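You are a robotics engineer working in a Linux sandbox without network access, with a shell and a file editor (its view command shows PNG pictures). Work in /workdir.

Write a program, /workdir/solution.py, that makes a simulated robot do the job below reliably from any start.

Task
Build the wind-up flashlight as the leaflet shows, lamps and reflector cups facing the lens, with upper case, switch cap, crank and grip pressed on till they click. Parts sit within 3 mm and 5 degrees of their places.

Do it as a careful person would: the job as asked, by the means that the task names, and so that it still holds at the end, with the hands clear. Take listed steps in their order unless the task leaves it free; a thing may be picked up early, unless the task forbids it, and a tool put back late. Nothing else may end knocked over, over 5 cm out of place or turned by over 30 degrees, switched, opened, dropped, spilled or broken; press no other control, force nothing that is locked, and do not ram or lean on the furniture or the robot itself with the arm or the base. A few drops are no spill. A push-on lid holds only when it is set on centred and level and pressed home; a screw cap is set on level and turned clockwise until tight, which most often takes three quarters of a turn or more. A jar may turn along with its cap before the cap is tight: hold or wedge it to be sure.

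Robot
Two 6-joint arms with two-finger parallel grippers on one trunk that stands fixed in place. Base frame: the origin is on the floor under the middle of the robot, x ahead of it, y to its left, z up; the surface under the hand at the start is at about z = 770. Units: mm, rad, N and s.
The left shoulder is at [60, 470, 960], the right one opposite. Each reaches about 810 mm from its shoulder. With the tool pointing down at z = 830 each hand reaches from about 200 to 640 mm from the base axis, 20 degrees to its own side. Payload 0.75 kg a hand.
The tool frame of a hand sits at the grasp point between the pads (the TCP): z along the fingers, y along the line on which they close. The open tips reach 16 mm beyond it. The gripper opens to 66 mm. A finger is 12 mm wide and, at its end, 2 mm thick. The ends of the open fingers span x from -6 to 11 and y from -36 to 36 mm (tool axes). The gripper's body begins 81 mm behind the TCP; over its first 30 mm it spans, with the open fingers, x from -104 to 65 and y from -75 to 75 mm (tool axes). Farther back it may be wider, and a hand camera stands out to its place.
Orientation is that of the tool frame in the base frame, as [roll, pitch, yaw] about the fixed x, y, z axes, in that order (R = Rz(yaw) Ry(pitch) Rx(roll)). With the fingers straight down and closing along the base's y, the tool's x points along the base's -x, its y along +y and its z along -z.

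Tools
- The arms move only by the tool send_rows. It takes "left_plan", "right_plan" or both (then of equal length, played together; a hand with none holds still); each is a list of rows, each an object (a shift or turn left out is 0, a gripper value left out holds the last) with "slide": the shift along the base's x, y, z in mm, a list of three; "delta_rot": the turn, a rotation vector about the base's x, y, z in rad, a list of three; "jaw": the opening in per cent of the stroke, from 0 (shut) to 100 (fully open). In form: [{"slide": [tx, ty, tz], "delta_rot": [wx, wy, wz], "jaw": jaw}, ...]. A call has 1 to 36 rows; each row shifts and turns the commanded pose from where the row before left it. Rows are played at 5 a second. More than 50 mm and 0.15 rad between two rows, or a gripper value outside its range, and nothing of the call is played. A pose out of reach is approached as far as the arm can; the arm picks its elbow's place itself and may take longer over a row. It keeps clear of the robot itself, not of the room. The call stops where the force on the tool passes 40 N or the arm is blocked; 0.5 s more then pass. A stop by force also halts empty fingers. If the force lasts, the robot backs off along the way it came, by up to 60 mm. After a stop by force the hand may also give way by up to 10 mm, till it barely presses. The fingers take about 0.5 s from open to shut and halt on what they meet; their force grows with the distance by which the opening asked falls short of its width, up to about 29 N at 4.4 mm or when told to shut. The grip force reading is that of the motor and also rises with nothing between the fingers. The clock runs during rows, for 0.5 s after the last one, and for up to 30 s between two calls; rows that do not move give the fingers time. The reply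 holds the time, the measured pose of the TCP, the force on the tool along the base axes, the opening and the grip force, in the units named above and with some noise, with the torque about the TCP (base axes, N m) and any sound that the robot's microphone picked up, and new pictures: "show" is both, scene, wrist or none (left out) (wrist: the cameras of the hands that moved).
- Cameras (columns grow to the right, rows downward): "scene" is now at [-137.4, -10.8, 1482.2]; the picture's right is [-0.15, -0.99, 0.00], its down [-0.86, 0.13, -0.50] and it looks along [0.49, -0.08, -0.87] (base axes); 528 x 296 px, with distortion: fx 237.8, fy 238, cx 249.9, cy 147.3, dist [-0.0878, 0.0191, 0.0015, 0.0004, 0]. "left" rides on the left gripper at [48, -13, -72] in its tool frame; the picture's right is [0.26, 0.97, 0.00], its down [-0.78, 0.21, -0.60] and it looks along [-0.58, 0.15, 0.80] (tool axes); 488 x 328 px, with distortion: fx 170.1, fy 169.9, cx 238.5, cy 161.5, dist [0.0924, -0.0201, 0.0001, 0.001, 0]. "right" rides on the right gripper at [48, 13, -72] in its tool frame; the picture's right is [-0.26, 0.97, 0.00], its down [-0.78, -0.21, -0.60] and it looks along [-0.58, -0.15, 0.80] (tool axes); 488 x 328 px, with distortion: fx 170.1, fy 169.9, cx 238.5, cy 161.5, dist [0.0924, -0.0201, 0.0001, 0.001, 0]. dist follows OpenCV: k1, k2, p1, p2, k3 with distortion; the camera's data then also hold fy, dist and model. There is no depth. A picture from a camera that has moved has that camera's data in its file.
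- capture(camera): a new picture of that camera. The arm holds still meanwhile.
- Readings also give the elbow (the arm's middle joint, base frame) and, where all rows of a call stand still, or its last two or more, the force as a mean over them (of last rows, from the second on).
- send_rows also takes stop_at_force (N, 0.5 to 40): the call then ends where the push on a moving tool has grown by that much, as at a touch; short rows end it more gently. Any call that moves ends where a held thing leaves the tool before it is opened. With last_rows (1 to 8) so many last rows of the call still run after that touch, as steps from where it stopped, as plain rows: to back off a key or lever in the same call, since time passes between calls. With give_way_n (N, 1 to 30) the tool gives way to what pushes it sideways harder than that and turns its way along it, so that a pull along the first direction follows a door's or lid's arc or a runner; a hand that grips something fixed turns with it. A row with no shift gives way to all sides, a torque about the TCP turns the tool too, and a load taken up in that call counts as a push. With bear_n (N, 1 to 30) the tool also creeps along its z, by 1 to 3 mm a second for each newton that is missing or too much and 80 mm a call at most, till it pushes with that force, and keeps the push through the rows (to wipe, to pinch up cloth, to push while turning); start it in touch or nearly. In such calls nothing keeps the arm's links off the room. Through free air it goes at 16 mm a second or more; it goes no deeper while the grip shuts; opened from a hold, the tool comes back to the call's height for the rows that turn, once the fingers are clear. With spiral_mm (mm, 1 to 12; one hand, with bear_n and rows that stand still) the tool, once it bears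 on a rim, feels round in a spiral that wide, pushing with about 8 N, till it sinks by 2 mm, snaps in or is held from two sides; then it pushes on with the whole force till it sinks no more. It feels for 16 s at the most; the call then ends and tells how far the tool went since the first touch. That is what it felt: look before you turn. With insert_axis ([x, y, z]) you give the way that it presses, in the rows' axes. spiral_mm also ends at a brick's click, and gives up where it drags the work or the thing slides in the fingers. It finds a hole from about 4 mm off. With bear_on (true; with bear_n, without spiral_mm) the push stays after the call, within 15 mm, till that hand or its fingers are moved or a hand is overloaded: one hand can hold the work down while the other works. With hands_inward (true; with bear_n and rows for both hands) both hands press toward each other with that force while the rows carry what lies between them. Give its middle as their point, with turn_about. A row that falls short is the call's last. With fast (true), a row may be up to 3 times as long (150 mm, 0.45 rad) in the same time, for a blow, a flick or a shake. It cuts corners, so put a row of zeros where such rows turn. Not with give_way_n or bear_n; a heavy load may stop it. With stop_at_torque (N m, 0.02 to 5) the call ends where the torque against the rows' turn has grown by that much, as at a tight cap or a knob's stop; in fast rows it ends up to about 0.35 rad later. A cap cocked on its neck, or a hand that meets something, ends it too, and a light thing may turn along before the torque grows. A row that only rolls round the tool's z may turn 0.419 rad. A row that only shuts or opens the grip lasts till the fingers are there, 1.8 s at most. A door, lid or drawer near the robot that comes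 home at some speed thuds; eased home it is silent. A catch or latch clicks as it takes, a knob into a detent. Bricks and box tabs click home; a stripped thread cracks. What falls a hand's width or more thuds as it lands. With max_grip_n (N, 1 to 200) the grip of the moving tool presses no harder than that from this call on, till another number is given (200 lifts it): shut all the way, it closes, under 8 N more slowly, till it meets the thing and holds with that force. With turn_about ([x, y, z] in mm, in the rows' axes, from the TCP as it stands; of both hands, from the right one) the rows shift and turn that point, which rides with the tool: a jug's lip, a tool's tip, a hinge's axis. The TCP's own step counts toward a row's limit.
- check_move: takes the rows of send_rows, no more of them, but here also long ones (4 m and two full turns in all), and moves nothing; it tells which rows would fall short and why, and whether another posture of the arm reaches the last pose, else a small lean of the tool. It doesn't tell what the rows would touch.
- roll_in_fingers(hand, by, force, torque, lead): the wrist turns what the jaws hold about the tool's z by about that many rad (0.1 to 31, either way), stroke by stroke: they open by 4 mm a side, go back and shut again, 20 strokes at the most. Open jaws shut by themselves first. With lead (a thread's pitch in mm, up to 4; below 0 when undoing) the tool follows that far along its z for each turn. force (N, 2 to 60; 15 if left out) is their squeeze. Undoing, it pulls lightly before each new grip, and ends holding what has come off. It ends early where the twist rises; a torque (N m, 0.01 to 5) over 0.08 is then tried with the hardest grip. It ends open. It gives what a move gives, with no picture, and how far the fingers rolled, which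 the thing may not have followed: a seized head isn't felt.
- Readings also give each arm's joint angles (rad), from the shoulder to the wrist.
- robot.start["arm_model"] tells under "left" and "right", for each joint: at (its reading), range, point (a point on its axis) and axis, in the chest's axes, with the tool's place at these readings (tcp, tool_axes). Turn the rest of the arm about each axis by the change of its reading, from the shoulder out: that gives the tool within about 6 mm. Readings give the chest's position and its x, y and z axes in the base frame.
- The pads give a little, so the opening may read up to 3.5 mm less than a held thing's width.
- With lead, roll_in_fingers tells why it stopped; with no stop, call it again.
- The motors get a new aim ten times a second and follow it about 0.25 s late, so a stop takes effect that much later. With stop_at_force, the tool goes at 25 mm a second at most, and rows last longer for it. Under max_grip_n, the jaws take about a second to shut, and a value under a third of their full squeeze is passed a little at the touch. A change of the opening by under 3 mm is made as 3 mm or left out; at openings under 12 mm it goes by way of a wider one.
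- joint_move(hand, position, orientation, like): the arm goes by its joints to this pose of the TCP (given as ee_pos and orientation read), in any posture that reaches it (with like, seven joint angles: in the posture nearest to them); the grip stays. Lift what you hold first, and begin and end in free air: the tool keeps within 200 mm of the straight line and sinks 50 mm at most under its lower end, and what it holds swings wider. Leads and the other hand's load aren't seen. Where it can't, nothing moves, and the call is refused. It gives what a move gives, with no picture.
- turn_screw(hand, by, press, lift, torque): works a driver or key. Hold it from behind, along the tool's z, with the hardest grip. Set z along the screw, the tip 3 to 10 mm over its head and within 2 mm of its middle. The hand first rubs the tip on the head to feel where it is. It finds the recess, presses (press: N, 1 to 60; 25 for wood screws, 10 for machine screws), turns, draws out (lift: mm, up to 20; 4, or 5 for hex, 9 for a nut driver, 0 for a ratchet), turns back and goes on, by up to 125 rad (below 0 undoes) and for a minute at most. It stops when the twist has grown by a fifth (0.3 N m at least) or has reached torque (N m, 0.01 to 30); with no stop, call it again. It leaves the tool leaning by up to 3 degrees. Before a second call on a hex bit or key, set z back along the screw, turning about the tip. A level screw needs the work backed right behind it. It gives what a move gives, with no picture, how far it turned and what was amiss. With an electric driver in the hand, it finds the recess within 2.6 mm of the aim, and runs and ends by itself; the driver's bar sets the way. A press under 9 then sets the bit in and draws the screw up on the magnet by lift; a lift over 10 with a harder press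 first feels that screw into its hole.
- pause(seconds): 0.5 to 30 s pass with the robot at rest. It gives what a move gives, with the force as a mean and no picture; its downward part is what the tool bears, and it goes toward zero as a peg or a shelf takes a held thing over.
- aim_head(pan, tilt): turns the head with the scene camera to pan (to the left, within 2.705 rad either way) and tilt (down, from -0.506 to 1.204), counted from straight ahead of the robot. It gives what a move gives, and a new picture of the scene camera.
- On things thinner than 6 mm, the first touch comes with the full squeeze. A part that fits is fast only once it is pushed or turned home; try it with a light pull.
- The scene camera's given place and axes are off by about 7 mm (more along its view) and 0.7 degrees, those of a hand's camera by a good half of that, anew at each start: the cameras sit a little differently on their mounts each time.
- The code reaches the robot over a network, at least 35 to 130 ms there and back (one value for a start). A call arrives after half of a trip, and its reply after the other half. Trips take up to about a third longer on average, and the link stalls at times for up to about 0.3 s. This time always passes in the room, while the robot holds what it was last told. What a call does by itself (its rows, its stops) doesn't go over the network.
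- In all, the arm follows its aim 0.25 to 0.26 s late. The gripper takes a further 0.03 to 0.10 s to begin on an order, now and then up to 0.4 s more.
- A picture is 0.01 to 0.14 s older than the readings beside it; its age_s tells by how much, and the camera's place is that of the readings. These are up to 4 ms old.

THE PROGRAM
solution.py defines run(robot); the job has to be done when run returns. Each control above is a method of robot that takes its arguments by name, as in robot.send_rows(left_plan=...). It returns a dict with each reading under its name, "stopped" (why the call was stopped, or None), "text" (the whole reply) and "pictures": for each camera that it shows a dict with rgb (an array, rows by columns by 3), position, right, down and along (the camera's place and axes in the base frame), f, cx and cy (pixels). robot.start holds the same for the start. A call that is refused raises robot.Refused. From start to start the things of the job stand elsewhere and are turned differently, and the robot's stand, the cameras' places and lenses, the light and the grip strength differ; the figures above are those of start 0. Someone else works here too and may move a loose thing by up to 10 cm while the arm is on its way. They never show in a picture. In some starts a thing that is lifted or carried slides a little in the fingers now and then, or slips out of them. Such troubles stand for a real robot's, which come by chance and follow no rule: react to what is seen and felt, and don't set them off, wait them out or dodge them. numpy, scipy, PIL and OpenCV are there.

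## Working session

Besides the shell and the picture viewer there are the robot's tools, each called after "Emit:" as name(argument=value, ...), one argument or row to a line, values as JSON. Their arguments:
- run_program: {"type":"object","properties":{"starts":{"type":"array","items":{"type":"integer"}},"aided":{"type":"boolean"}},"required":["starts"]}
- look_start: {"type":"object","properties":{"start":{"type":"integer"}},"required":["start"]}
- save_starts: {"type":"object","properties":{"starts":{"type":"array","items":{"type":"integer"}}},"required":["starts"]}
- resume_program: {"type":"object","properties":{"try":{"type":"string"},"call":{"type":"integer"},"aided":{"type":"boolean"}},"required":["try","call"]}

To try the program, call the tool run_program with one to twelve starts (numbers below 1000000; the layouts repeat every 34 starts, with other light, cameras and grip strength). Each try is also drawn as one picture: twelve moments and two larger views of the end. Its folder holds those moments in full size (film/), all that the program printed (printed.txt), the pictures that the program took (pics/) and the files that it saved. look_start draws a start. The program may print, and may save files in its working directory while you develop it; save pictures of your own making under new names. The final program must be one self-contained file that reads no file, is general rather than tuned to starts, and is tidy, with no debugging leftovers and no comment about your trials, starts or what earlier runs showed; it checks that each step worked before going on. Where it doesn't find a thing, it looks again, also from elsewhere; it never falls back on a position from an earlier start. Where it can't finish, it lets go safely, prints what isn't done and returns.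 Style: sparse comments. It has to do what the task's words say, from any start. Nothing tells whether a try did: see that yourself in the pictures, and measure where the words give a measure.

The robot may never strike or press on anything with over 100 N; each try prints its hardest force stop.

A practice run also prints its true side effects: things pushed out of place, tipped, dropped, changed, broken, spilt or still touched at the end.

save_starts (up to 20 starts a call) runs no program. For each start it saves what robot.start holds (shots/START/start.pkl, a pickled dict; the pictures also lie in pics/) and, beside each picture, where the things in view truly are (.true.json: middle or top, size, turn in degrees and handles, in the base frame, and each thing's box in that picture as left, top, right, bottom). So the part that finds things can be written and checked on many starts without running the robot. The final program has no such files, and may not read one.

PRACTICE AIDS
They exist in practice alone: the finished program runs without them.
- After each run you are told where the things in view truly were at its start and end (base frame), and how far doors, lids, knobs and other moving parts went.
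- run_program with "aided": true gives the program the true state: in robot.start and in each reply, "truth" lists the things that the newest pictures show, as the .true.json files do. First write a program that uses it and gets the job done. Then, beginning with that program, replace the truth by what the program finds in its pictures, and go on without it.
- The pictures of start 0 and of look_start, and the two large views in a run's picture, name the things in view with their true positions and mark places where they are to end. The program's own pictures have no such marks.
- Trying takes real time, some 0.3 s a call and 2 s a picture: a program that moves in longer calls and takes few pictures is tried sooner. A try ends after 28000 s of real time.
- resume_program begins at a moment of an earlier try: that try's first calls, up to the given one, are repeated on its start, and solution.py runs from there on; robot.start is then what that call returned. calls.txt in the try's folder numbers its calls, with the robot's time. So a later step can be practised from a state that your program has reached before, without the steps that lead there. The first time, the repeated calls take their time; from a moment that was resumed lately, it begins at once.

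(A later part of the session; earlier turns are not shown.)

```bash
cd /workdir; cat src/g_plan.py; cat rig.py
```

```text
# ---------------------------------------------------------------- room to move

def ground(X):
    on_mat = (X[..., 0] > MAT_X[0]) & (X[..., 0] < MAT_X[1]) & (X[..., 1] > MAT_Y[0]) & (X[..., 1] < MAT_Y[1])
    return np.where(on_mat, 0.0, -MAT_THICK)


def corners_of(piece):
    if 'corners' in piece:
        return piece['corners']
    a = np.arange(24) * np.pi / 12
    ring = np.c_[np.cos(a), np.sin(a), 0 * a] * piece['radius']
    return np.vstack([ring + EZ * piece['half'], ring - EZ * piece['half']]) @ piece['axes'].T + piece['centre']


class Terrain:
    """The height of whatever stands on the bench, as seen from above, widened by several margins."""
    CORNER, SIZE, MARGINS = np.array([-560, -360]), (1120, 660), np.array([0, 1, 2, 3, 5, 8, 13, 20])

    def __init__(self, bodies):
        y, x = np.mgrid[:self.SIZE[1], :self.SIZE[0]] + self.CORNER[::-1, None, None]
        leaflet = np.where(x < 130, 80 + np.clip(x + 100, 0, 200) / 25, 150)
        height = np.float32(np.maximum((y - leaflet) / 0.7, 0) - MAT_THICK)
        for X in (apply(T, corners_of(piece)) for shape, T in bodies + KEEP_OUT for piece in shape.pieces):
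            low = np.clip(np.floor(X[:, :2].min(0)).astype(int) - self.CORNER, 0, None)
            patch = height[low[1]:low[1] + int(np.ptp(X[:, 1])) + 2, low[0]:low[0] + int(np.ptp(X[:, 0])) + 2]
            cells = np.dstack(np.mgrid[:patch.shape[0], :patch.shape[1]][::-1]) + low + self.CORNER
            hull = cv2.convexHull(X[:, :2].astype(np.float32))[:, 0]
            inward = (np.roll(hull, -1, 0) - hull) @ [[0, 1], [-1, 0]]
            covered = (cells @ inward.T >= (hull * inward).sum(1)).all(-1)
            patch[covered] = np.maximum(patch[covered], X[:, 2].max())
        self.heights = np.stack([cv2.dilate(height, cv2.getStructuringElement(cv2.MORPH_ELLIPSE if r < 10 else cv2.MORPH_RECT, (2 * r + 1,) * 2))
                                 for r in self.MARGINS], -1)

    def at(self, X):
        i = np.clip(np.rint(X[..., :2] - self.CORNER), 0, np.subtract(self.SIZE, 1)).astype(int)
        return self.heights[i[..., 1], i[..., 0]]

    def clearance(self, poses, points):
        """For each pose, the least distance of the points from the terrain; below 0 inside it."""
        result = []
        for T in np.array_split(poses.astype(np.float32), len(poses) // 300 + 1):
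            X = points.astype(np.float32) @ T[:, :3, :3].transpose(0, 2, 1) + T[:, None, :3, 3]
            result.append(np.minimum((X[..., 2:] - self.at(X)).min(1), self.MARGINS + 0.5).max(1))
        return np.concatenate(result)

    def crowding(self, poses, width, graze=0):
        """A cost for how near the fingers and the gripper come to anything; graze: how much overlap is put up with."""
        tips, body = self.clearance(poses, finger_points(width)) + graze, self.clearance(poses, BODY) + 1.5 * graze
        cost = (np.maximum(3 - tips, 0) / 1.5) ** 2 + (np.maximum(18 - body, 0) / 8) ** 2
        return np.where((tips > 0.4) & (body > 6), cost, np.inf)

    def lift(self, T, points):
        """How far a pose must rise to pass well over everything, parts that were moved unseen too."""
        X = apply(T, points)
        return max(0.0, (np.maximum(self.at(X)[:, -1], 28) + 16 - X[:, 2]).max())

    def free_spots(self, radius, count=9):
        """Places on the mat with the most room round them, well apart."""
        y, x = np.mgrid[:self.SIZE[1], :self.SIZE[0]] + self.CORNER[::-1, None, None]
        on_mat = cv2.distanceTransform((ground(np.dstack([x, y])) == 0).astype(np.uint8), cv2.DIST_L2, 3)
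        room = np.minimum(cv2.distanceTransform((self.heights[..., 0] < 0.1).astype(np.uint8), cv2.DIST_L2, 3), on_mat + 15)
        spots = []
        while len(spots) < count and room.max() > radius:
            j, i = np.unravel_index(room.argmax(), room.shape)
            spots.append(self.CORNER + (i, j))
            cv2.circle(room, (int(i), int(j)), 55, 0, -1)
        return spots


def deck_room(poses):
    """How far the hand, taken as a few balls, is from the robot's own deck, for tool poses in the base frame."""
    balls = np.array([[0, 45, -87, 52], [0, -45, -87, 52], [-130, 0, -94, 10], [62, 0, -96, 20], [0, 0, -187, 60], [3, 0, -30, 71]])
    out, up = (poses[..., k, :3] @ balls[:, :3].T + poses[..., k, 3:] - edge for k, edge in ((0, 160), (2, 827)))
    return (np.hypot(np.maximum(out, 0), np.maximum(up, 0)) - balls[:, 3]).min(-1)


def strain(arm, poses):
    """A cost for tool poses: lean, stretch, nearness to the deck and to the joints' limits; infinite out of reach."""
    q, far = arm.calibration.rough_joints(poses)
    lean = np.arccos(np.clip(-poses[..., 2, 2], -1, 1))
    spare = np.minimum(q - LOWEST, HIGHEST - q).min(-1)
    cost = (lean / 0.65) ** 2 + 0.4 * q[..., 3] ** 2 + 0.03 * q[..., 5] ** 2
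    cost += (np.maximum(far - 530, 0) / 40) ** 2 + (np.maximum(far - 570, 0) / 9) ** 2
    cost += (np.maximum(0.6 - q[..., 4], 0) / 0.25) ** 2 + (np.maximum(0.25 - spare, 0) / 0.15) ** 2
    room = deck_room(forward(arm.side, q))
    cost += (np.maximum(25 - room, 0) / 7) ** 2 + (np.maximum(0.07 - spare, 0) / 0.015) ** 2
    return np.where((far < 598) & (far > 220) & (room > 8) & (spare > 0.01) & (q[..., 4] > 0.22) & (lean < 1.2), cost, np.inf)


def tool_turns(leans):
    """Tool orientations with every heading, leaning all ways by the given degrees."""
    around = np.arange(24) * np.pi / 12
    tilts = [np.eye(3)] + [rot(lean * DEG * np.array([np.cos(a), np.sin(a), 0])) for lean in leans for a in around[::2]]
    return np.array([frame(tilt @ rot(EZ * a) @ DOWN) for tilt in tilts for a in around])


LOOKOUTS = tool_turns((12, 24, 36, 48))


def cheapest(poses, cost, extra, batch=60):
    """The pose of least cost, where the dear extra cost is reckoned only as far as needed."""
    order = np.argsort(cost)
    best, total = None, np.inf
    for k in range(0, len(order), batch):
        some = order[k:k + batch]
        if cost[some[0]] >= total:
            break
        sums = cost[some] + extra(poses[some])
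        if sums.min() < total:
            best, total = poses[some[sums.argmin()]], sums.min()
    return best, total


def lookout(arm, terrain, target, distance, wish, spare=20.0):
    """A tool pose from which the open hand's camera sees the target from about the wished direction."""
    poses, costs = [], []
    for aside in 16, 4, -8:
        ray = arm.mount[:3, :3] @ rot(EX * aside * DEG) @ EZ
        ray = unit(ray * [1, 0, 1] - arm.mount[1, 3] / distance * EY)
        for far in 1, 1.2:
            T = LOOKOUTS.copy()
            T[:, :3, 3] = target - T[:, :3, :3] @ (arm.mount[:3, 3] + distance * far * ray)
            off = np.arccos(np.clip(-T[:, :3, :3] @ ray @ unit(wish), -1, 1))
            way = np.abs(arm.calibration.rough_joints(T)[0] - arm.q).max(1)
            poses.append(T)
            costs.append(0.5 * strain(arm, T) + (off / 0.3) ** 2 + 0.2 * way + 4 * (far - 1))
    points = np.vstack([finger_points(66)[::9], BODY])
    lower = shift(z=15 - spare)
    return cheapest(np.vstack(poses), np.concatenate(costs), lambda T: np.where(terrain.clearance(lower @ T, points) > 14, 0, np.inf))


# ---------------------------------------------------------------- planning grasps

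PICK_PLAY, TIGHT_PLAY, SEAT_PLAY, REGRASP = 6.0, 3.5, 2.5, 3.0
FIRM_WIDTH = 10.0  # a narrower pinch cannot press a part home


class Stop:
    """A place for a part, with what it costs each arm to hold it there by each grasp.

    options: pairs of a pose that will do and its cost; play: how far the fingers open there."""

    def __init__(self, arms, kind, options, play):
        self.kind, self.play, self.checked = kind, play, False
        self.places = np.vstack([T @ kind.turns for T, _ in options])
        extra = np.repeat([cost for _, cost in options], len(kind.turns))
        z, y = (self.places[:, 2, :3] @ kind.grasps[:, :3, k].T for k in (2, 1))
        self.turn, self.grasp = np.nonzero((z < -0.36) & (np.abs(y) < 0.4))
        poses = self.poses()
        corners = np.array([[65, 0, -72], [-111, 0, -98], [5.3, 0, 16], [-4.4, 0, 16]])
        low = poses[:, 2, :3] @ corners.T + poses[:, 2, 3:] - ground(poses[:, None, :3, 3])
        cost = (poses[:, 2, 1] / 0.15) ** 2 + extra[self.turn] + np.where((low > [0, 0, 0.4, 0.4]).all(1), 0, np.inf)
        self.costs = np.array([strain(arm, poses) + cost for arm in arms])
        self.keep(np.isfinite(self.costs).any(0))

    def poses(self):
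        return self.places[self.turn] @ self.kind.grasps[self.grasp]

    def keep(self, mask):
        self.turn, self.grasp, self.costs = self.turn[mask], self.grasp[mask], self.costs[:, mask]
        self.least = np.full((len(self.costs), len(self.kind.grasps)), np.inf)
        for least, cost in zip(self.least, self.costs):
            np.minimum.at(least, self.grasp, cost)

    def check(self, terrain, graze=0):
        poses, widths = self.poses(), self.kind.widths[self.grasp]
        for width in set(widths):
            self.costs[:, widths == width] += terrain.crowding(poses[widths == width], min(width + self.play, 66), graze)
        self.keep(np.isfinite(self.costs).any(0))
        self.checked = True

    def best(self, arm, grasp):
        """The part's pose, of all that look alike, in which this arm best holds it by this grasp."""
        return self.places[self.turn[np.where(self.grasp == grasp, self.costs[arm], np.inf).argmin()]]


def steady(kind, T):
    """Whether a part will not tip over, and a large one is the right way up."""
    X = apply(T, kind.shape.points)
    footing = min(cv2.minAreaRect(X[:, :2].astype(np.float32))[1])
    return footing > 0.3 * np.ptp(X[:, 2]) and (T[2, 2] > 0.9 or kind.radius < 50)


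def resting_places(kind, terrain):
    """Poses in which a part can be put down on the mat, with their costs."""
    places = []
    for spot in terrain.free_spots(np.sort(kind.size)[1] / 2 + 14):
        for up in kind.ups:
            for R in headings(kind, up, np.pi / 6):
                T = set_down(kind, R, spot)
                X = apply(T, kind.shape.points[::5])
                if ground(X).min() == 0 and terrain.at(X)[:, 5].max() < 0.1 and steady(kind, T):
                    places.append((T, 0.5 * (kind.spins and abs(up[2]) < 0.9)))
    return places


def seats(part):
    """Where to let a part go, with the costs: one that does not click may slide down the last bit by itself."""
    return [(part.seat, 0)] + [(shift(z=0.55 * part.kind.entry) @ part.seat, 1.5)] * (not part.kind.clicks)


def best_place(arm, kind, H, options, terrain, width):
    """The best of the poses on offer for a part that sits at H in the hand, or None."""
    poses = np.vstack([T @ kind.turns for T, _ in options]) @ inv(H)
    cost = strain(arm, poses) + (poses[:, 2, 1] / 0.15) ** 2 + np.repeat([extra for _, extra in options], len(kind.turns))
    cost += 0.3 * np.abs(arm.calibration.rough_joints(poses)[0] - arm.q).max(1)
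    tool = cheapest(poses, cost, lambda T: terrain.crowding(T, width))[0]
    return None if tool is None else tool @ H


def route(stops, terrain, grasp_costs):
    """The cheapest chain of moves from the first stop to the second: its cost and its first move."""
    while True:
        least = np.array([s.least for s in stops]).reshape(len(stops), -1)
        flat = grasp_costs.ravel()
        total, chains = np.where(np.arange(len(stops)) == 0, 0, np.inf), [[] for _ in stops]
        for _ in range(4):
            holding = total[:, None] + least + flat
            source = holding.argmin(0)
            placed = holding.min(0) + least + REGRASP
            before = list(chains)
            for k in np.flatnonzero(placed.min(1) < total - 1e-6):
                g = placed[k].argmin()
                total[k], chains[k] = placed[k, g], before[source[g]] + [(g, k)]
        fresh = [stops[k] for _, k in chains[1] if not stops[k].checked]
        if not fresh:
            break
        for stop in fresh:
            stop.check(terrain)
    if not chains[1]:
        return np.inf, None
    g, k = chains[1][0]
    arm, grasp = divmod(g, stops[0].least.shape[1])
    return total[1] - REGRASP, (arm, grasp, stops[0].best(arm, grasp), stops[k].best(arm, grasp), k == 1)


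def plan(arms, part, goals, terrain, graze):
    """The next move of a part to one of goals, or None: arm, grasp, its pose now and after, and whether that is the goal."""
    stops = [Stop(arms, part.kind, [(part.pose, 0)], TIGHT_PLAY if graze else PICK_PLAY), Stop(arms, part.kind, goals, SEAT_PLAY)]
    if part.kind.clicks:
        stops[1].keep(part.kind.widths[stops[1].grasp] > FIRM_WIDTH)
    stops[0].check(terrain, graze)
    stops[1].check(terrain)
    costs = part.kind.costs + part.dislike
    cost, move = route(stops, terrain, costs)
    if cost > REGRASP + 1.5:
        stops += [Stop(arms, part.kind, [place], PICK_PLAY) for place in resting_places(part.kind, terrain)]
        move = route(stops, terrain, costs)[1]
    return move


def plan_stroke(arms, part, motions, terrain):
    """An arm, a grasp and the part's pose, of all that look alike, by which it can be led through some motions."""
    stop = Stop(arms, part.kind, [(part.pose, 0)], PICK_PLAY)
    stop.check(terrain)
    costs = stop.costs + [strain(arm, motions[:, None] @ stop.poses()).max(0) for arm in arms]
    costs += (part.kind.costs + part.dislike)[:, stop.grasp]
    if not np.isfinite(costs).any():
        raise Trouble(f'there is no room to take the {part.name}')
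    k, i = np.unravel_index(costs.argmin(), costs.shape)
    return k, stop.grasp[i], stop.places[stop.turn[i]]
import os; os.environ['OMP_NUM_THREADS']='1'; os.environ['OPENBLAS_NUM_THREADS']='1'
import dev, functools, traceback, resource
from dev import *
cv2.setNumThreads(1)
class G: f=None; depth=0; ims=[]; b=None; robot=None; part=None; low=[]; shots=[]; t0=time.time(); L=None
def log(*a):
    if G.f is None: G.f=open('log.txt','a')
    print('%4d '%(G.robot.n if G.robot else 0)+' '*G.depth+' '.join(str(x) for x in a),file=G.f,flush=True)
def f1(v,d=1): return ','.join('%.*f'%(d,x) for x in np.ravel(v))
def pstr(p):
    if p.pose is None: return p.name+'@None'
    return '%s@%s t%.0f'%(p.name,f1(p.centre),angle(p.pose[:3,2],EZ)/DEG)
class Count:
    def __init__(s,r,n=0):
        s.r=r; s.n=n; s.start=r.start; s.Refused=r.Refused; s.truth={}
        if n: s.start={**r.start,'pictures':pickle.load(open('/workdir/shots/0/start.pkl','rb'))['pictures']}
    def __getattr__(s,k):
        f=getattr(s.r,k)
        def g(*a,**kw):
            s.n+=1; r=f(*a,**kw)
            pickle.dump((s.n,k,kw,{x:y for x,y in r.items() if x not in('pictures','truth','text')},'out of reach' in r['text']),open('sends.pkl','ab'))
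            if r.get('truth') and r.get('pictures'):
                s.truth={}
                for t in r['truth']: s.truth.setdefault(t['name'],[]).append(t)
            return r
        return g
def true_of(p):
    l=G.robot.truth.get(TNAME.get(p.name),[])
    if not l or G.L is None: return ''
    B=inv(case_of(G.L)); ref=p.centre if p.pose is not None else np.zeros(3)
    t=min(l,key=lambda t:norm(apply(B,t['centre'])-ref))
    return ' TRUE %s t%s y%s'%(f1(apply(B,t['centre'])),t.get('tilt'),t.get('yaw'))
def show(v):
    if isinstance(v,Part): return pstr(v)
    if isinstance(v,Arm): return v.name
    if isinstance(v,np.ndarray) and v.shape==(4,4): return 'T(%s l%.0f)'%(f1(v[:3,3]),min(angle(v[:3,2],EZ),angle(v[:3,2],-EZ))/DEG)
    if isinstance(v,np.ndarray) and v.size<=6: return f1(v)
    if isinstance(v,(bool,np.bool_)): return str(v)
    if isinstance(v,(float,int)): return '%.2f'%v
    if isinstance(v,Fit): return 'fit(%.2f n%d %s)'%(v.support,v.count,show(v.T))
    if v is None: return '-'
    return '.'
def traced(cls,name,after=None):
    f=getattr(cls,name)
    @functools.wraps(f)
    def g(self,*a,**k):
        log('>',name,*[show(v) for v in a]); G.depth+=1
        try: r=f(self,*a,**k)
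        except Exception as e:
            G.depth-=1; log('!',name,repr(e)[:200]); raise
        G.depth-=1
        if r is not None and show(r)!='.' or after: log('<',name,show(r),after(self,*a) if after else '')
        return r
    setattr(cls,name,g)
def state(self,p,*a): return pstr(p)+true_of(p)+(' mis '+f1(p.misplacement()) if p.is_on_case() else '')
for n in 'calibrate survey close_views grasp carry let_go put_down insert descend press move make_room review swing_crank rest_crank withdraw in_hand confirms'.split(): traced(Builder,n)
for n in 'track inspect seek'.split(): traced(Builder,n,state)
traced(Builder,'take_stock',lambda s,*a:'\n'+'\n'.join('        '+pstr(p)+'   was '+(f1(true_part(G.L,p.name)[0]) if G.L is not None and true_part(G.L,p.name)[0] is not None else '?') for p in s.parts))
for n in 'push feel_round'.split(): traced(Arm,n)
traced(Arm,'lower',lambda s,*a:'F%.0f'%s.force)
traced(Arm,'find_fingers')
_send=Arm.send
def send(self,steps,*a,**o):
    try: return _send(self,steps,*a,**o)
    finally:
        r=self.reply; txt=' | '.join(l[:160] for l in r['text'].split('\n') if l and not l.startswith(('left_','right_','time','chest','head pan','truth','left joints','right joints','stops so far')))
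        fr=sys._getframe(1); names=[]
        while fr.f_code.co_filename.endswith('f_arm.py'): names.append(fr.f_code.co_name); fr=fr.f_back
        log('  .',self.name[0],names[-1] if names else '',len(steps),'pad',f1(apply(self.pose,PAD)),'w%.1f'%self.width,'F'+f1(r[self.name+'_contact_force'],0),txt,('STOP '+r['stopped']) if r['stopped'] else '')
Arm.send=send
def picture(part,fit,view,tag):
    w=max(70,part.kind.radius*2.6*view.f/norm(view.pose[:3,3]-apply(fit.T,part.kind.middle)))
    G.ims.append(overlay(view,[(part.kind.shape,fit.T)],view.see(apply(fit.T,part.kind.middle)),(w,w),160/w,'%d %s %.2f'%(G.robot.n,tag[:6],fit.support),gamma=.75))
    k=(len(G.ims)-1)//60; sheet(G.ims[k*60:],10,'ov%d.png'%k)
    if len(G.ims)%60==0: G.ims[:]=[None]*len(G.ims)
def owner(shape):
    ps=[p for p in G.b.kit.values() if p.kind.shape is shape]
    return ps[0] if ps else None
_hunt=dev.hunt
def hunt(views,shape,T,info,*a,**k):
    fit=_hunt(views,shape,T,info,*a,**k); p=G.b and owner(shape)
    fr=sys._getframe(1)
    while fr.f_code.co_name in('fit','<listcomp>','<genexpr>','fit_held'): fr=fr.f_back
    c=fr.f_code.co_name
    if p:
        log('  ~',c,p.name,'sup %.2f/%.2f n%d'%(fit.support,p.kind.plain,fit.count),'d',f1(gap(fit.T@shift(*p.kind.middle),T@shift(*p.kind.middle))*U),'at',f1(apply(fit.T,p.kind.middle)),'t%.1f'%(angle(fit.T[:3,2],EZ)/DEG),true_of(G.part) if G.part and G.part.kind is p.kind else '')
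        if p.kind is not LOWER_CASE and c!='take_stock': picture(p,fit,views[0],c)
    else: log('  ~',c,'score %.2f'%fit.score,f1(gap(fit.T,T)*U))
    return fit
dev.hunt=hunt
def fitted(name):
    f=getattr(dev,name)
    def g(kind,views,*a,**k):
        r=f(kind,views,*a,**k); fit=r[0] if isinstance(r,tuple) else r; p=owner(kind.shape)
        log('  ~',name,p.name,'none' if fit is None else 'sup %.2f/%.2f n%d at %s t%.0f'%(fit.support,kind.plain,fit.count,f1(apply(fit.T,kind.middle)),angle(fit.T[:3,2],EZ)/DEG),'margin %.2f'%r[1] if isinstance(r,tuple) else '')
        if fit is not None and sys._getframe(1).f_code.co_name=='inspect': picture(p,fit,views[0],name)
        return r
    setattr(dev,name,g)
for n in 'locate right_way_round find'.split(): fitted(n)
_pv=Builder.place_view
def place_view(self,arm,shot,*a,**k):
    v,s=_pv(self,arm,shot,*a,**k)
    if G.keep:
        pic={**shot[0],'rgb':None}
        pickle.dump(dict(n=G.robot.n,arm=arm.name,shot=(pic,*shot[1:]),png=cv2.imencode('.png',np.asarray(shot[0]['rgb']))[1],pose=v.pose,tool=arm.calibration.tool(shot[1]),mount=arm.mount,gains=arm.gains,score=s,truth=G.robot.truth,parts=[(p.pose,p.built) for p in self.kit.values()],held=self.held and (self.held[0].name,*self.held[1:])),open('views.pkl','ab'))
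    return v,s
G.keep=True
_lo=Builder.loosen
def loosen(self,mm):
    if mm>2: log('LOOSEN',mm)
    _lo(self,mm)
Builder.loosen=loosen
Builder.place_view=place_view
def save(b,name):
    st=dict(calls=G.robot.n,L=G.L,parts=[(p.pose,p.built,p.snapped,p.felt) for p in b.kit.values()],active=b.active and b.active.name,arms=[{k:v for k,v in a.__dict__.items() if k not in('robot','calibration','slack','reply')}|dict(cal=a.calibration.__dict__,slack=a.slack.__dict__) for a in b.arms])
    pickle.dump(st,open(name+'.pkl','wb')); log('SAVED',name,G.robot.n)
def load(b,st):
    for p,s in zip(b.kit.values(),st['parts']): p.pose,p.built,p.snapped,p.felt=(*s,False)[:4]
    for a,d in zip(b.arms,st['arms']):
        a.calibration.__dict__.update(d.pop('cal')); a.slack.__dict__.update(d.pop('slack')); a.__dict__.update(d)
        if a.name==st['active']: b.active=a
_build=Builder.build
def build(self,part):
    save(self,'s%d'%self.parts.index(part)); G.part=part; n=G.robot.n
    log('==== BUILD',part.name,'robot time %.0f'%self.active.time,'real %.0f'%(time.time()-G.t0),'cpu %.0f'%time.process_time(),'MB',resource.getrusage(0).ru_maxrss//1024)
    _build(self,part); log('==== DONE',state(self,part)); G.summary.append('%s:%d'%(part.name.replace(' ','')[:4],G.robot.n-n))
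G.summary=[]
Builder.build=build
_rest=Builder.rest_crank
def rest_crank(self): save(self,'s13'); G.part=self.kit['crank']; _rest(self)
Builder.rest_crank=rest_crank
_init=Builder.__init__
def init(self,robot): _init(self,robot); G.b=self
Builder.__init__=init
def _print(*a): log('PRINT',*a); print(*[str(x)[:100] for x in a])
dev.print=_print
def start(robot):
    G.robot=Count(robot)
    if robot.start.get('truth'): G.L=int(truth_of(robot))
    else:
        d=os.getcwd().split('start')[-1].split('/')[0]
        G.L=int(d)%34 if d.isdigit() else None
    log('layout',G.L,os.getcwd())
    try: dev.run(G.robot)
    except Exception: log(traceback.format_exc()); print(traceback.format_exc()[-600:])
    print(' '.join(G.summary),'calls',G.robot.n,'real %.0f cpu %.0f'%(time.time()-G.t0,time.process_time()))
def resume(robot,fn,body=None):
    st=pickle.load(open(fn,'rb')); G.robot=Count(robot,st['calls']); G.L=st['L']; b=Builder(G.robot); load(b,st)
    try:
        if body: body(b)
        else:
            for p in b.parts:
                if not p.built:
                    if p.kind is UPPER_CASE: b.review()
                    b.build(p)
            b.rest_crank()
    except Exception: log(traceback.format_exc()); print(traceback.format_exc()[-600:])
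    b.withdraw()
    print(' '.join(G.summary),'calls',G.robot.n,'real %.0f cpu %.0f'%(time.time()-G.t0,time.process_time()))
def views_of(run):
    f=open('/workdir/runs/%s/views.pkl'%run,'rb'); out=[]
    while True:
        try: out.append(pickle.load(f))
        except EOFError: return out
def view_from(e):
    v=View({**e['shot'][0],'rgb':cv2.imdecode(e['png'],1)},e['gains']); v.pose=e['pose']; v.bodies=[(Shape(fingers(e['shot'][2]),50),inv(e['mount']))]; return v
```

```bash
cd /workdir; cat lv.py lq.sh off.py ed.py; ls runs
```

```text
import sys,re
run=sys.argv[1]; a=int(sys.argv[2]); b=int(sys.argv[3]); lev=int(sys.argv[4]) if len(sys.argv)>4 else 1
import glob
fn=glob.glob('/workdir/runs/%s/log.txt'%run.replace('_','_start'))[0]
last=None; buf=[]
def flush():
    global buf,last
    if buf:
        n=buf[0][0]; 
        if lev>=2: print(n,last,' '.join('%s|%s'%(p,F) for _,p,w,F,t in buf),'w'+buf[-1][2],*[x[4] for x in buf if x[4]])
        elif lev==1 and (last[2:] not in('travel','shot','line','rise','lead_to','settle') or any(x[4] for x in buf)): print(n,last,buf[0][1],'z',' '.join('%s|%s'%(p.split(',')[2],F.split(',')[2]) for _,p,w,F,t in buf),'>',','.join(buf[-1][1].split(',')[:2]),'w'+buf[-1][2],*[x[4] for x in buf if x[4]])
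        elif any(x[4] for x in buf): print(n,last,*[x[4] for x in buf if x[4]])
    buf=[]; last=None
for l in open(fn):
    m=re.match(r'\s*(\d+) (.*)',l.rstrip())
    if not m or not a<=int(m[1])<=b: continue
    n,s=m[1],m[2].strip()
    k=re.match(r'\. (\w \w*) \d+ pad (\S+) w(\S+) F(\S+)\s*(.*)',s)
    if k:
        if k[1]!=last: flush()
        last=k[1]; buf.append((n,k[2],k[3],k[4],re.sub(r'stops so far.*? N( \| )?','',k[5]).strip()[:150])); continue
    if lev<3 and re.match(r'> (lower|in_hand|close_views|carry|let_go|push|track|inspect|feel)|< (carry|seek|move|in_hand)',s): continue
    if lev<2 and re.match(r'~ (refit_host lower|take_stock|place_view|find)|> (seek|move|insert)|< lower',s): continue
    if lev<1 and s[0]=='~': continue
    flush()
    print(n,re.sub(r' d \S+| y-?\d+\.0','',s)[:170] if lev<3 else s)
flush()
python lv.py $1 $2 $3 1 | grep -v " ease \|~ track\|~ locate\|~ refit\|~ confirms\|~ grasp\|SAVED\|^[0-9]* ! " | awk '{k=$2 $3; if(k=="~in_hand" && p==k && n==$1) next; p=k; n=$1; print}' | cut -c1-${4:-165}
from rig import *
class R0:
    start=pickle.load(open('/workdir/shots/0/start.pkl','rb')); Refused=KeyError; n=0; truth={}
G.robot=R0; G.f=open('/dev/null','w')
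def at(run,state,n=None):
    run=run.replace('_','_start'); b=Builder(R0); load(b,pickle.load(open('/workdir/runs/%s/%s.pkl'%(run,state),'rb')))
    b.V={e['n']:e for e in views_of(run)}
    if n:
        for p,(T,bu) in zip(b.kit.values(),b.V[min(k for k in b.V if k>=n)]['parts']): p.pose,p.built=T,bu
    return b
def shows(run,st,lo,hi,name,w=110,both=True,px=300):
    ims=[]; b=at(run,st)
    for n in [n for n in b.V if lo<=n<=hi]:
        e=b.V[n]; v=view_from(e); p=b.kit[name]; T=e['parts'][list(b.kit).index(name)][0]
        if e['held']: T=e['pose']@inv(e['mount'])@e['held'][1]
        if T is None: T=p.seat
        for sh in ([],[(p.kind.shape,T)])[:1+both]:
            ims.append(overlay(v,sh,v.see(apply(T,p.kind.middle)),(w,w),px/w,str(n),gamma=.8))
    return ims
def sub(fn, old, new, n=1):
    fn='/workdir/'+fn; s=open(fn).read(); assert s.count(old)>=1, (fn, old[:60]); assert n!=1 or s.count(old)==1,(fn,old[:60],s.count(old)); open(fn,'w').write(s.replace(old,new))
def between(fn, a, b, new):
    fn='/workdir/'+fn; s=open(fn).read(); i=s.index(a); j=s.index(b,i+1) if b else len(s); open(fn,'w').write(s[:i]+new+s[j:])
002_start1
004_start0
005_start0
006_start0
007_start0
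008_start10
008_start24
008_start29
008_start9
009_start10
009_start24
009_start29
009_start9
010_start12
010_start7
010_start8
011_start7
012_start0
013_start0
014_start0
015_start0
016_start0
017_start0
018_start14
018_start21
018_start24
018_start32
018_start9
019_start0
020_start0
021_start0
022_start0
023_start0
024_start0
025_start0
026_start0
027_start0
028_start0
029_start0
030_start1
030_start10
030_start11
030_start12
030_start13
030_start22
030_start28
030_start29
030_start3
030_start33
030_start6
030_start8
031_start0
032_start0
032_start12
032_start15
032_start2
032_start29
032_start30
032_start7
032_start9
033_start0
033_start15
033_start9
034_start15
035_start34
035_start41
035_start43
035_start46
035_start49
035_start55
035_start58
035_start63
035_start64
035_start66
036_start63
037_start63
038_start63
039_start70
039_start71
039_start75
039_start76
039_start77
039_start82
039_start83
039_start87
039_start89
039_start97
040_start83
041_start103
041_start106
041_start107
041_start108
041_start112
041_start113
041_start115
041_start118
041_start119
041_start120
042_start107
043_start107
```

```bash
cd /workdir; grep -n "==== \|PRINT" runs/041_start119/log.txt | cut -c1-150 | tail -42
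```

```text
144:  40 ==== BUILD dynamo robot time 110 real 335 cpu 79 MB 345
244:  90 ==== DONE dynamo@-52.4,-0.5,15.7 t1 TRUE -52.0,-1.0,16.0 t0 y142.0 mis 0.4,0.1,0.5
246:  90 ==== BUILD first cell robot time 228 real 438 cpu 86 MB 345
340: 132 ==== DONE first cell@33.7,15.0,13.6 t1 TRUE 34.0,15.0,14.0 t0 y51.0 mis 0.4,-0.4,0.7
342: 132 ==== BUILD second cell robot time 314 real 521 cpu 92 MB 345
449: 179 ==== DONE second cell@33.9,-15.7,13.6 t1 TRUE 34.0,-16.0,14.0 t0 y123.0 mis 0.3,-0.5,0.6
451: 179 ==== BUILD small gear robot time 401 real 605 cpu 100 MB 345
548: 225 ==== DONE small gear@-31.8,-0.3,26.8 t0 TRUE -32.0,-1.0,26.0 t0 y-97.0 mis 0.4,0.5,0.4
550: 225 ==== BUILD middle gear robot time 487 real 688 cpu 107 MB 345
660: 282 ==== DONE middle gear@-7.8,0.3,29.1 t1 TRUE -7.0,0.0,29.0 t0 y-167.0 mis 0.3,0.2,1.0
662: 282 ==== BUILD drive gear robot time 584 real 776 cpu 114 MB 345
768: 337 ==== DONE drive gear@18.2,0.1,39.2 t0 TRUE 19.0,0.0,39.0 t0 y53.0 mis 0.0,0.2,0.5
770: 337 ==== BUILD lamp board robot time 687 real 878 cpu 122 MB 345
1015: 463 ==== DONE lamp board@50.6,1.3,19.0 t0 TRUE 51.0,3.0,19.0 t0 y-91.0 mis 0.9,-0.1,0.5
1017: 463 ==== BUILD reflector robot time 928 real 1151 cpu 140 MB 345
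1213: 559 ==== DONE reflector@61.0,0.2,19.7 t1 TRUE 61.0,1.0,19.0 t180 y-90.0 mis 0.2,0.6,0.9
1215: 559 ==== BUILD lens robot time 1129 real 1348 cpu 165 MB 345
1327: 615 ==== DONE lens@71.4,0.1,18.7 t0 TRUE 72.0,0.0,19.0 t0 y-90.0 mis 0.4,-0.3,0.2
1397: 628 ==== BUILD upper case robot time 1277 real 1508 cpu 181 MB 345
1536: 715 ==== DONE upper case@1.0,0.5,33.5 t0 TRUE 1.0,2.0,33.0 t0 y-90.0 mis 0.1,0.5,0.4
1538: 715 ==== BUILD switch cap robot time 1426 real 1678 cpu 198 MB 345
1582: 735 PRINT switch cap: the switch cap is not in the fingers as it should be
1652: 769 PRINT switch cap: the switch cap is not in the fingers as it should be
1923: 895 PRINT switch cap: the switch cap is not in the fingers as it should be
1979: 924 PRINT switch cap: the switch cap is not in the fingers as it should be
2252:1069 ==== DONE switch cap@52.8,0.5,44.3 t0 TRUE 53.0,2.0,45.0 t0 y111.0 mis 0.1,0.2,0.1
2254:1069 ==== BUILD crank robot time 2227 real 2403 cpu 297 MB 371
2439:1165 ==== DONE crank@43.8,0.1,53.2 t1 TRUE 45.0,2.0,54.0 t2 y88.0 mis 1.8,-0.6,2.8
2441:1165 ==== BUILD grip robot time 2413 real 2607 cpu 314 MB 371
2580:1233 PRINT grip: the grip is not in the fingers as it should be
2630:1259 PRINT grip: the grip is not in the fingers as it should be
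2684:1289 PRINT grip: the grip is not in the fingers as it should be
2739:1321 PRINT grip: the grip is not in the fingers as it should be
2745:1326 PRINT grip: stopped in row 19 (right hand): the force on the tool passed its limit at 47 N (the readings are from after the stop); the comma
2751:1331 PRINT grip: stopped in row 8 (right hand): the force on the tool passed its limit at 43 N (the readings are from after the stop); the comman
3453:1661 PRINT Stopped: the grip was not found. Not mounted: grip
```

```bash
cd /workdir; sh lq.sh 041_119 1166 1345 200
```

```text
1172 ~ inspect grip sup 0.13/0.18 n187 at 222.0,-90.0,7.3 t90.4  TRUE 223.0,-89.0,7.0 t90
1172 ~ right_way_round grip sup 0.24/0.18 n186 at 222.6,-90.9,7.5 t90 margin 1.28
1172 < inspect True grip@222.6,-90.9,7.5 t90 TRUE 223.0,-89.0,7.0 t90
1172 > grasp right grip@222.6,-90.9,7.5 t90 T(-10.0,0.0,17.8 l53) 14.60 0.00
1178 r lower 223.5,-90.5,15.3 z 15.3|-0 13.6|2 11.1|0 9.3|1 6.2|2 > 224.0,-90.4 w20.5
1183 r grip 224.7,-91.4,4.9 z 4.9|4 > 224.7,-91.4 w13.2
1188 ~ in_hand grip sup 0.13/0.18 n43 at 70.5,-1.5,100.6 t2.0  TRUE 72.0,0.0,101.0 t3
1191 ~ in_hand grip sup 0.13/0.18 n43 at 70.1,-1.7,82.9 t1.5  TRUE 72.0,-1.0,83.0 t2
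1191 > descend right 6.8,0.0,19.2 71.5,-2.8,56.1 0.00
1195 r lower 71.7,-1.9,71.7 z 71.7|-0 71.2|2 71.0|4 71.2|5 70.9|4 70.0|6 > 72.3,-1.0 w13.2
1201 r feel_round 72.9,-5.6,63.4 z 63.4|1 > 72.9,-5.6 w13.5 the right tool went since the first touch: [-4.3, -0.3, -6.7] | stopped in row 2 (right hand): it sank and bears again, or is held from two 
1201 < descend True
1202 r push 73.4,-8.8,60.7 z 60.7|12 60.7|10 36.8|6 > 77.4,-24.2 w13.5
1204 < push False
1206 r grip 78.2,-25.1,35.7 z 35.7|3 > 78.2,-25.1 w17.5
1216 < track True grip@66.8,0.1,53.4 t47 TRUE 85.0,-75.0,7.0 t90 mis 4.2,-11.3,45.4
1216 > grasp right grip@66.8,0.1,53.4 t47 T(4.6,0.0,24.2 l23) 14.60 0.00
1226 r lower 68.3,-1.4,63.2 z 63.2|-1 60.2|1 58.6|1 57.0|1 53.9|2 54.0|1 53.1|2 > 67.5,-0.3 w20.8
1233 r grip 67.9,-0.6,52.1 z 52.1|3 > 67.9,-0.6 w4.6
1233 PRINT grip: the grip is not in the fingers as it should be
1234 r grip 67.8,-0.7,51.9 z 51.9|2 51.6|1 > 68.4,-0.6 w17.5
1245 < track True grip@66.6,-2.5,49.9 t47 TRUE 85.0,-75.0,7.0 t90 mis 5.0,-14.6,44.6
1245 > grasp right grip@66.6,-2.5,49.9 t47 T(-4.6,0.0,24.2 l23) 14.60 0.00
1252 r lower 67.8,-2.6,60.1 z 60.1|2 58.7|2 57.8|2 52.9|1 49.0|2 > 67.9,-3.3 w20.8
1259 r grip 67.4,-2.2,51.0 z 51.0|1 > 67.4,-2.2 w4.6
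1259 PRINT grip: the grip is not in the fingers as it should be
1260 r grip 67.3,-2.2,51.0 z 51.0|1 51.1|0 > 67.4,-2.0 w17.5
1272 < track True grip@66.7,-2.6,50.4 t47 TRUE 85.0,-75.0,7.0 t90 mis 6.6,-13.8,43.8
1272 > grasp right grip@66.7,-2.6,50.4 t47 T(4.6,0.0,26.7 l23) 14.60 0.00
1279 r lower 69.1,-3.7,61.9 z 61.9|0 60.2|1 59.7|1 58.4|2 56.1|1 52.8|3 49.5|2 > 69.9,-4.5 w20.1
1289 r grip 68.4,-3.5,52.7 z 52.7|1 > 68.4,-3.5 w4.6
1289 PRINT grip: the grip is not in the fingers as it should be
1290 r grip 68.4,-3.5,52.7 z 52.7|2 51.7|1 > 69.5,-4.8 w17.5
1302 < track True grip@66.8,-2.7,50.1 t47 TRUE 85.0,-75.0,7.0 t90 mis 5.3,-14.1,43.8
1302 > grasp right grip@66.8,-2.7,50.1 t47 T(-5.4,0.0,26.3 l23) 14.60 0.00
1309 r lower 69.0,-4.5,61.5 z 61.5|-1 59.7|-0 57.3|1 55.1|1 53.1|2 51.3|1 > 69.6,-4.5 w20.5
1318 r grip 68.3,-5.1,49.1 z 49.1|3 > 68.3,-5.1 w10.9
1321 PRINT grip: the grip is not in the fingers as it should be
1322 r grip 68.8,-5.1,59.8 z 59.8|-4 > 68.8,-5.1 w4.6
1326 r travel 219.6,-88.1,49.0 z 49.0|5 > 219.6,-88.1 w4.6 stopped in row 19 (right hand): the force on the tool passed its limit at 47 N (the readings are from after the stop); the commanded pose is 
1326 PRINT grip: stopped in row 19 (right hand): the force on the tool passed its limit at 47 N (the readings are from after the stop); the commanded pose is now the measured 
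1327 r grip 219.6,-87.9,49.3 z 49.3|2 > 219.6,-87.9 w4.6
1331 r travel 222.0,-91.4,49.0 z 49.0|6 > 222.0,-91.4 w5.0 stopped in row 8 (right hand): the force on the tool passed its limit at 43 N (the readings are from after the stop); the commanded pose is n
1331 PRINT grip: stopped in row 8 (right hand): the force on the tool passed its limit at 43 N (the readings are from after the stop); the commanded pose is now the measured o
1332 r grip 222.0,-91.2,49.2 z 49.2|4 > 222.0,-91.2 w4.6
1341 r grip 223.9,-88.2,36.6 z 36.6|6 > 223.9,-88.2 w21.4
```

```bash
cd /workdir
for r in runs/039_* runs/041_*; do echo -n "${r#runs/} "; grep "~ locate upper\|~ right_way_round upper" $r/log.txt | awk '{printf "%s:%s ", substr($3,1,1), substr($7,1,4); if($3 ~ /right/) printf "(m%s) ", $NF}' | cut -c1-230; done; echo; for r in runs/035_* runs/039_* runs/041_*; do echo -n "${r#runs/} "; grep "~ right_way_round grip" $r/log.txt | awk '{printf "%s %s m%s | ", substr($6,1,4), $10, $NF}' | cut -c1-200; echo; done | grep -v '^$'
```

```text
039_start70 l:0.53 l:0.46 r:0.45 (m21.99) 
039_start71 l:0.43 l:0.40 r:0.40 (m9.18) 
039_start75 l:0.52 l:0.45 r:0.45 (m26.08) 
039_start76 l:0.41 l:0.39 r:0.39 (m15.65) 
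039_start77 l:0.52 l:0.42 r:0.42 (m9.09) 
039_start82 l:0.48 l:0.38 r:0.38 (m7.50) 
039_start83 l:0.52 l:0.46 r:0.45 (m40.66) 
039_start87 l:0.54 l:0.42 r:0.42 (m33.67) 
039_start89 l:0.55 l:0.50 r:0.50 (m32.45) 
039_start97 l:0.44 l:0.39 r:0.39 (m52.11) l:0.46 r:0.46 (m25.82) 
041_start103 l:0.63 l:0.45 r:0.46 (m22.29) l:0.48 r:0.49 (m6.92) l:0.51 r:0.50 (m6.86) 
041_start106 l:0.44 l:0.18 r:0.18 (m4.29) 
041_start107 l:0.51 l:0.46 r:0.46 (m19.64) 
041_start108 l:0.51 l:0.48 r:0.48 (m25.59) 
041_start112 l:0.58 l:0.46 r:0.46 (m19.83) 
041_start113 l:0.37 l:0.39 r:0.39 (m18.43) 
041_start115 l:0.53 l:0.45 r:0.45 (m15.24) l:0.46 r:0.46 (m25.72) l:0.49 r:0.48 (m22.10) 
041_start118 l:0.50 l:0.41 r:0.41 (m9.75) l:0.43 r:0.43 (m24.90) l:0.45 r:0.44 (m21.29) 
041_start119 l:0.37 l:0.35 r:0.35 (m4.41) 
041_start120 l:0.53 l:0.46 r:0.46 (m7.64) l:0.13 l:0.22 l:0.14 l:0.25 l:0.28 r:0.27 (m1.40) l:0.27 r:0.27 (m1.33) l:0.26 r:0.26 (m1.32) l:0.19 r:0.26 (m1.72) l:0.27 r:0.28 (m1.44) l:0.26 r:0.26 (m1.35) l:0.26 r:0.26 (m1.33) l:0.27 r:0.27 (m1.3

035_start34 0.34 t90 m1.32 | 
035_start41 
035_start43 
035_start46 0.20 t90 m1.17 | 
035_start49 0.20 t90 m1.12 | 0.19 t87 m1.11 | 0.22 t86 m1.04 | 0.23 t88 m1.15 | 0.23 t90 m1.07 | 0.22 t91 m1.11 | 0.25 t88 m1.04 | 0.22 t89 m1.24 | 0.23 t88 m1.13 | 0.22 t88 m1.25 | 0.24 t85 m1.07 | 0.24 t88 m1.1
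035_start55 
035_start58 0.21 t90 m1.20 | 
035_start63 
035_start64 0.33 t90 m1.27 | 
035_start66 0.27 t96 m1.00 | 0.31 t84 m1.09 | 
039_start70 0.30 t90 m1.22 | 0.30 t90 m1.19 | 
039_start71 0.26 t90 m1.18 | 
039_start75 0.31 t91 m1.21 | 
039_start76 0.24 t90 m1.14 | 0.24 t90 m1.14 | 
039_start77 0.29 t90 m1.15 | 0.28 t90 m1.07 | 0.31 t90 m1.19 | 0.31 t90 m1.19 | 0.29 t90 m1.11 | 0.32 t90 m1.31 | 0.27 t180 m1.06 | 0.30 t180 m1.20 | 0.34 t90 m1.38 | 0.26 t0 m1.12 | 0.26 t180 m1.03 | 0.34 t90 m1
039_start82 0.26 t90 m1.16 | 0.25 t90 m1.10 | 0.25 t90 m1.16 | 0.24 t90 m1.08 | 0.22 t90 m1.17 | 0.24 t90 m1.15 | 0.23 t90 m1.23 | 0.27 t89 m1.30 | 0.28 t90 m1.20 | 0.21 t90 m1.11 | 0.23 t90 m1.19 | 0.24 t90 m1.0
039_start83 
039_start87 0.28 t90 m1.19 | 0.30 t90 m1.23 | 
039_start89 0.32 t90 m1.21 | 
039_start97 0.28 t90 m1.19 | 0.26 t90 m1.21 | 
041_start103 0.24 t0 m1.02 | 0.25 t0 m1.13 | 0.24 t0 m1.11 | 0.24 t180 m1.01 | 0.24 t1 m1.17 | 
041_start106 
041_start107 0.29 t90 m1.33 | 
041_start108 0.38 t90 m1.29 | 0.27 t90 m1.31 | 
041_start112 0.41 t90 m1.17 | 
041_start113 
041_start115 0.27 t90 m1.20 | 
041_start118 0.30 t90 m1.44 | 
041_start119 0.19 t90 m1.13 | 0.18 t90 m1.05 | 0.24 t90 m1.28 | 0.24 t90 m1.20 | 
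041_start120 
```

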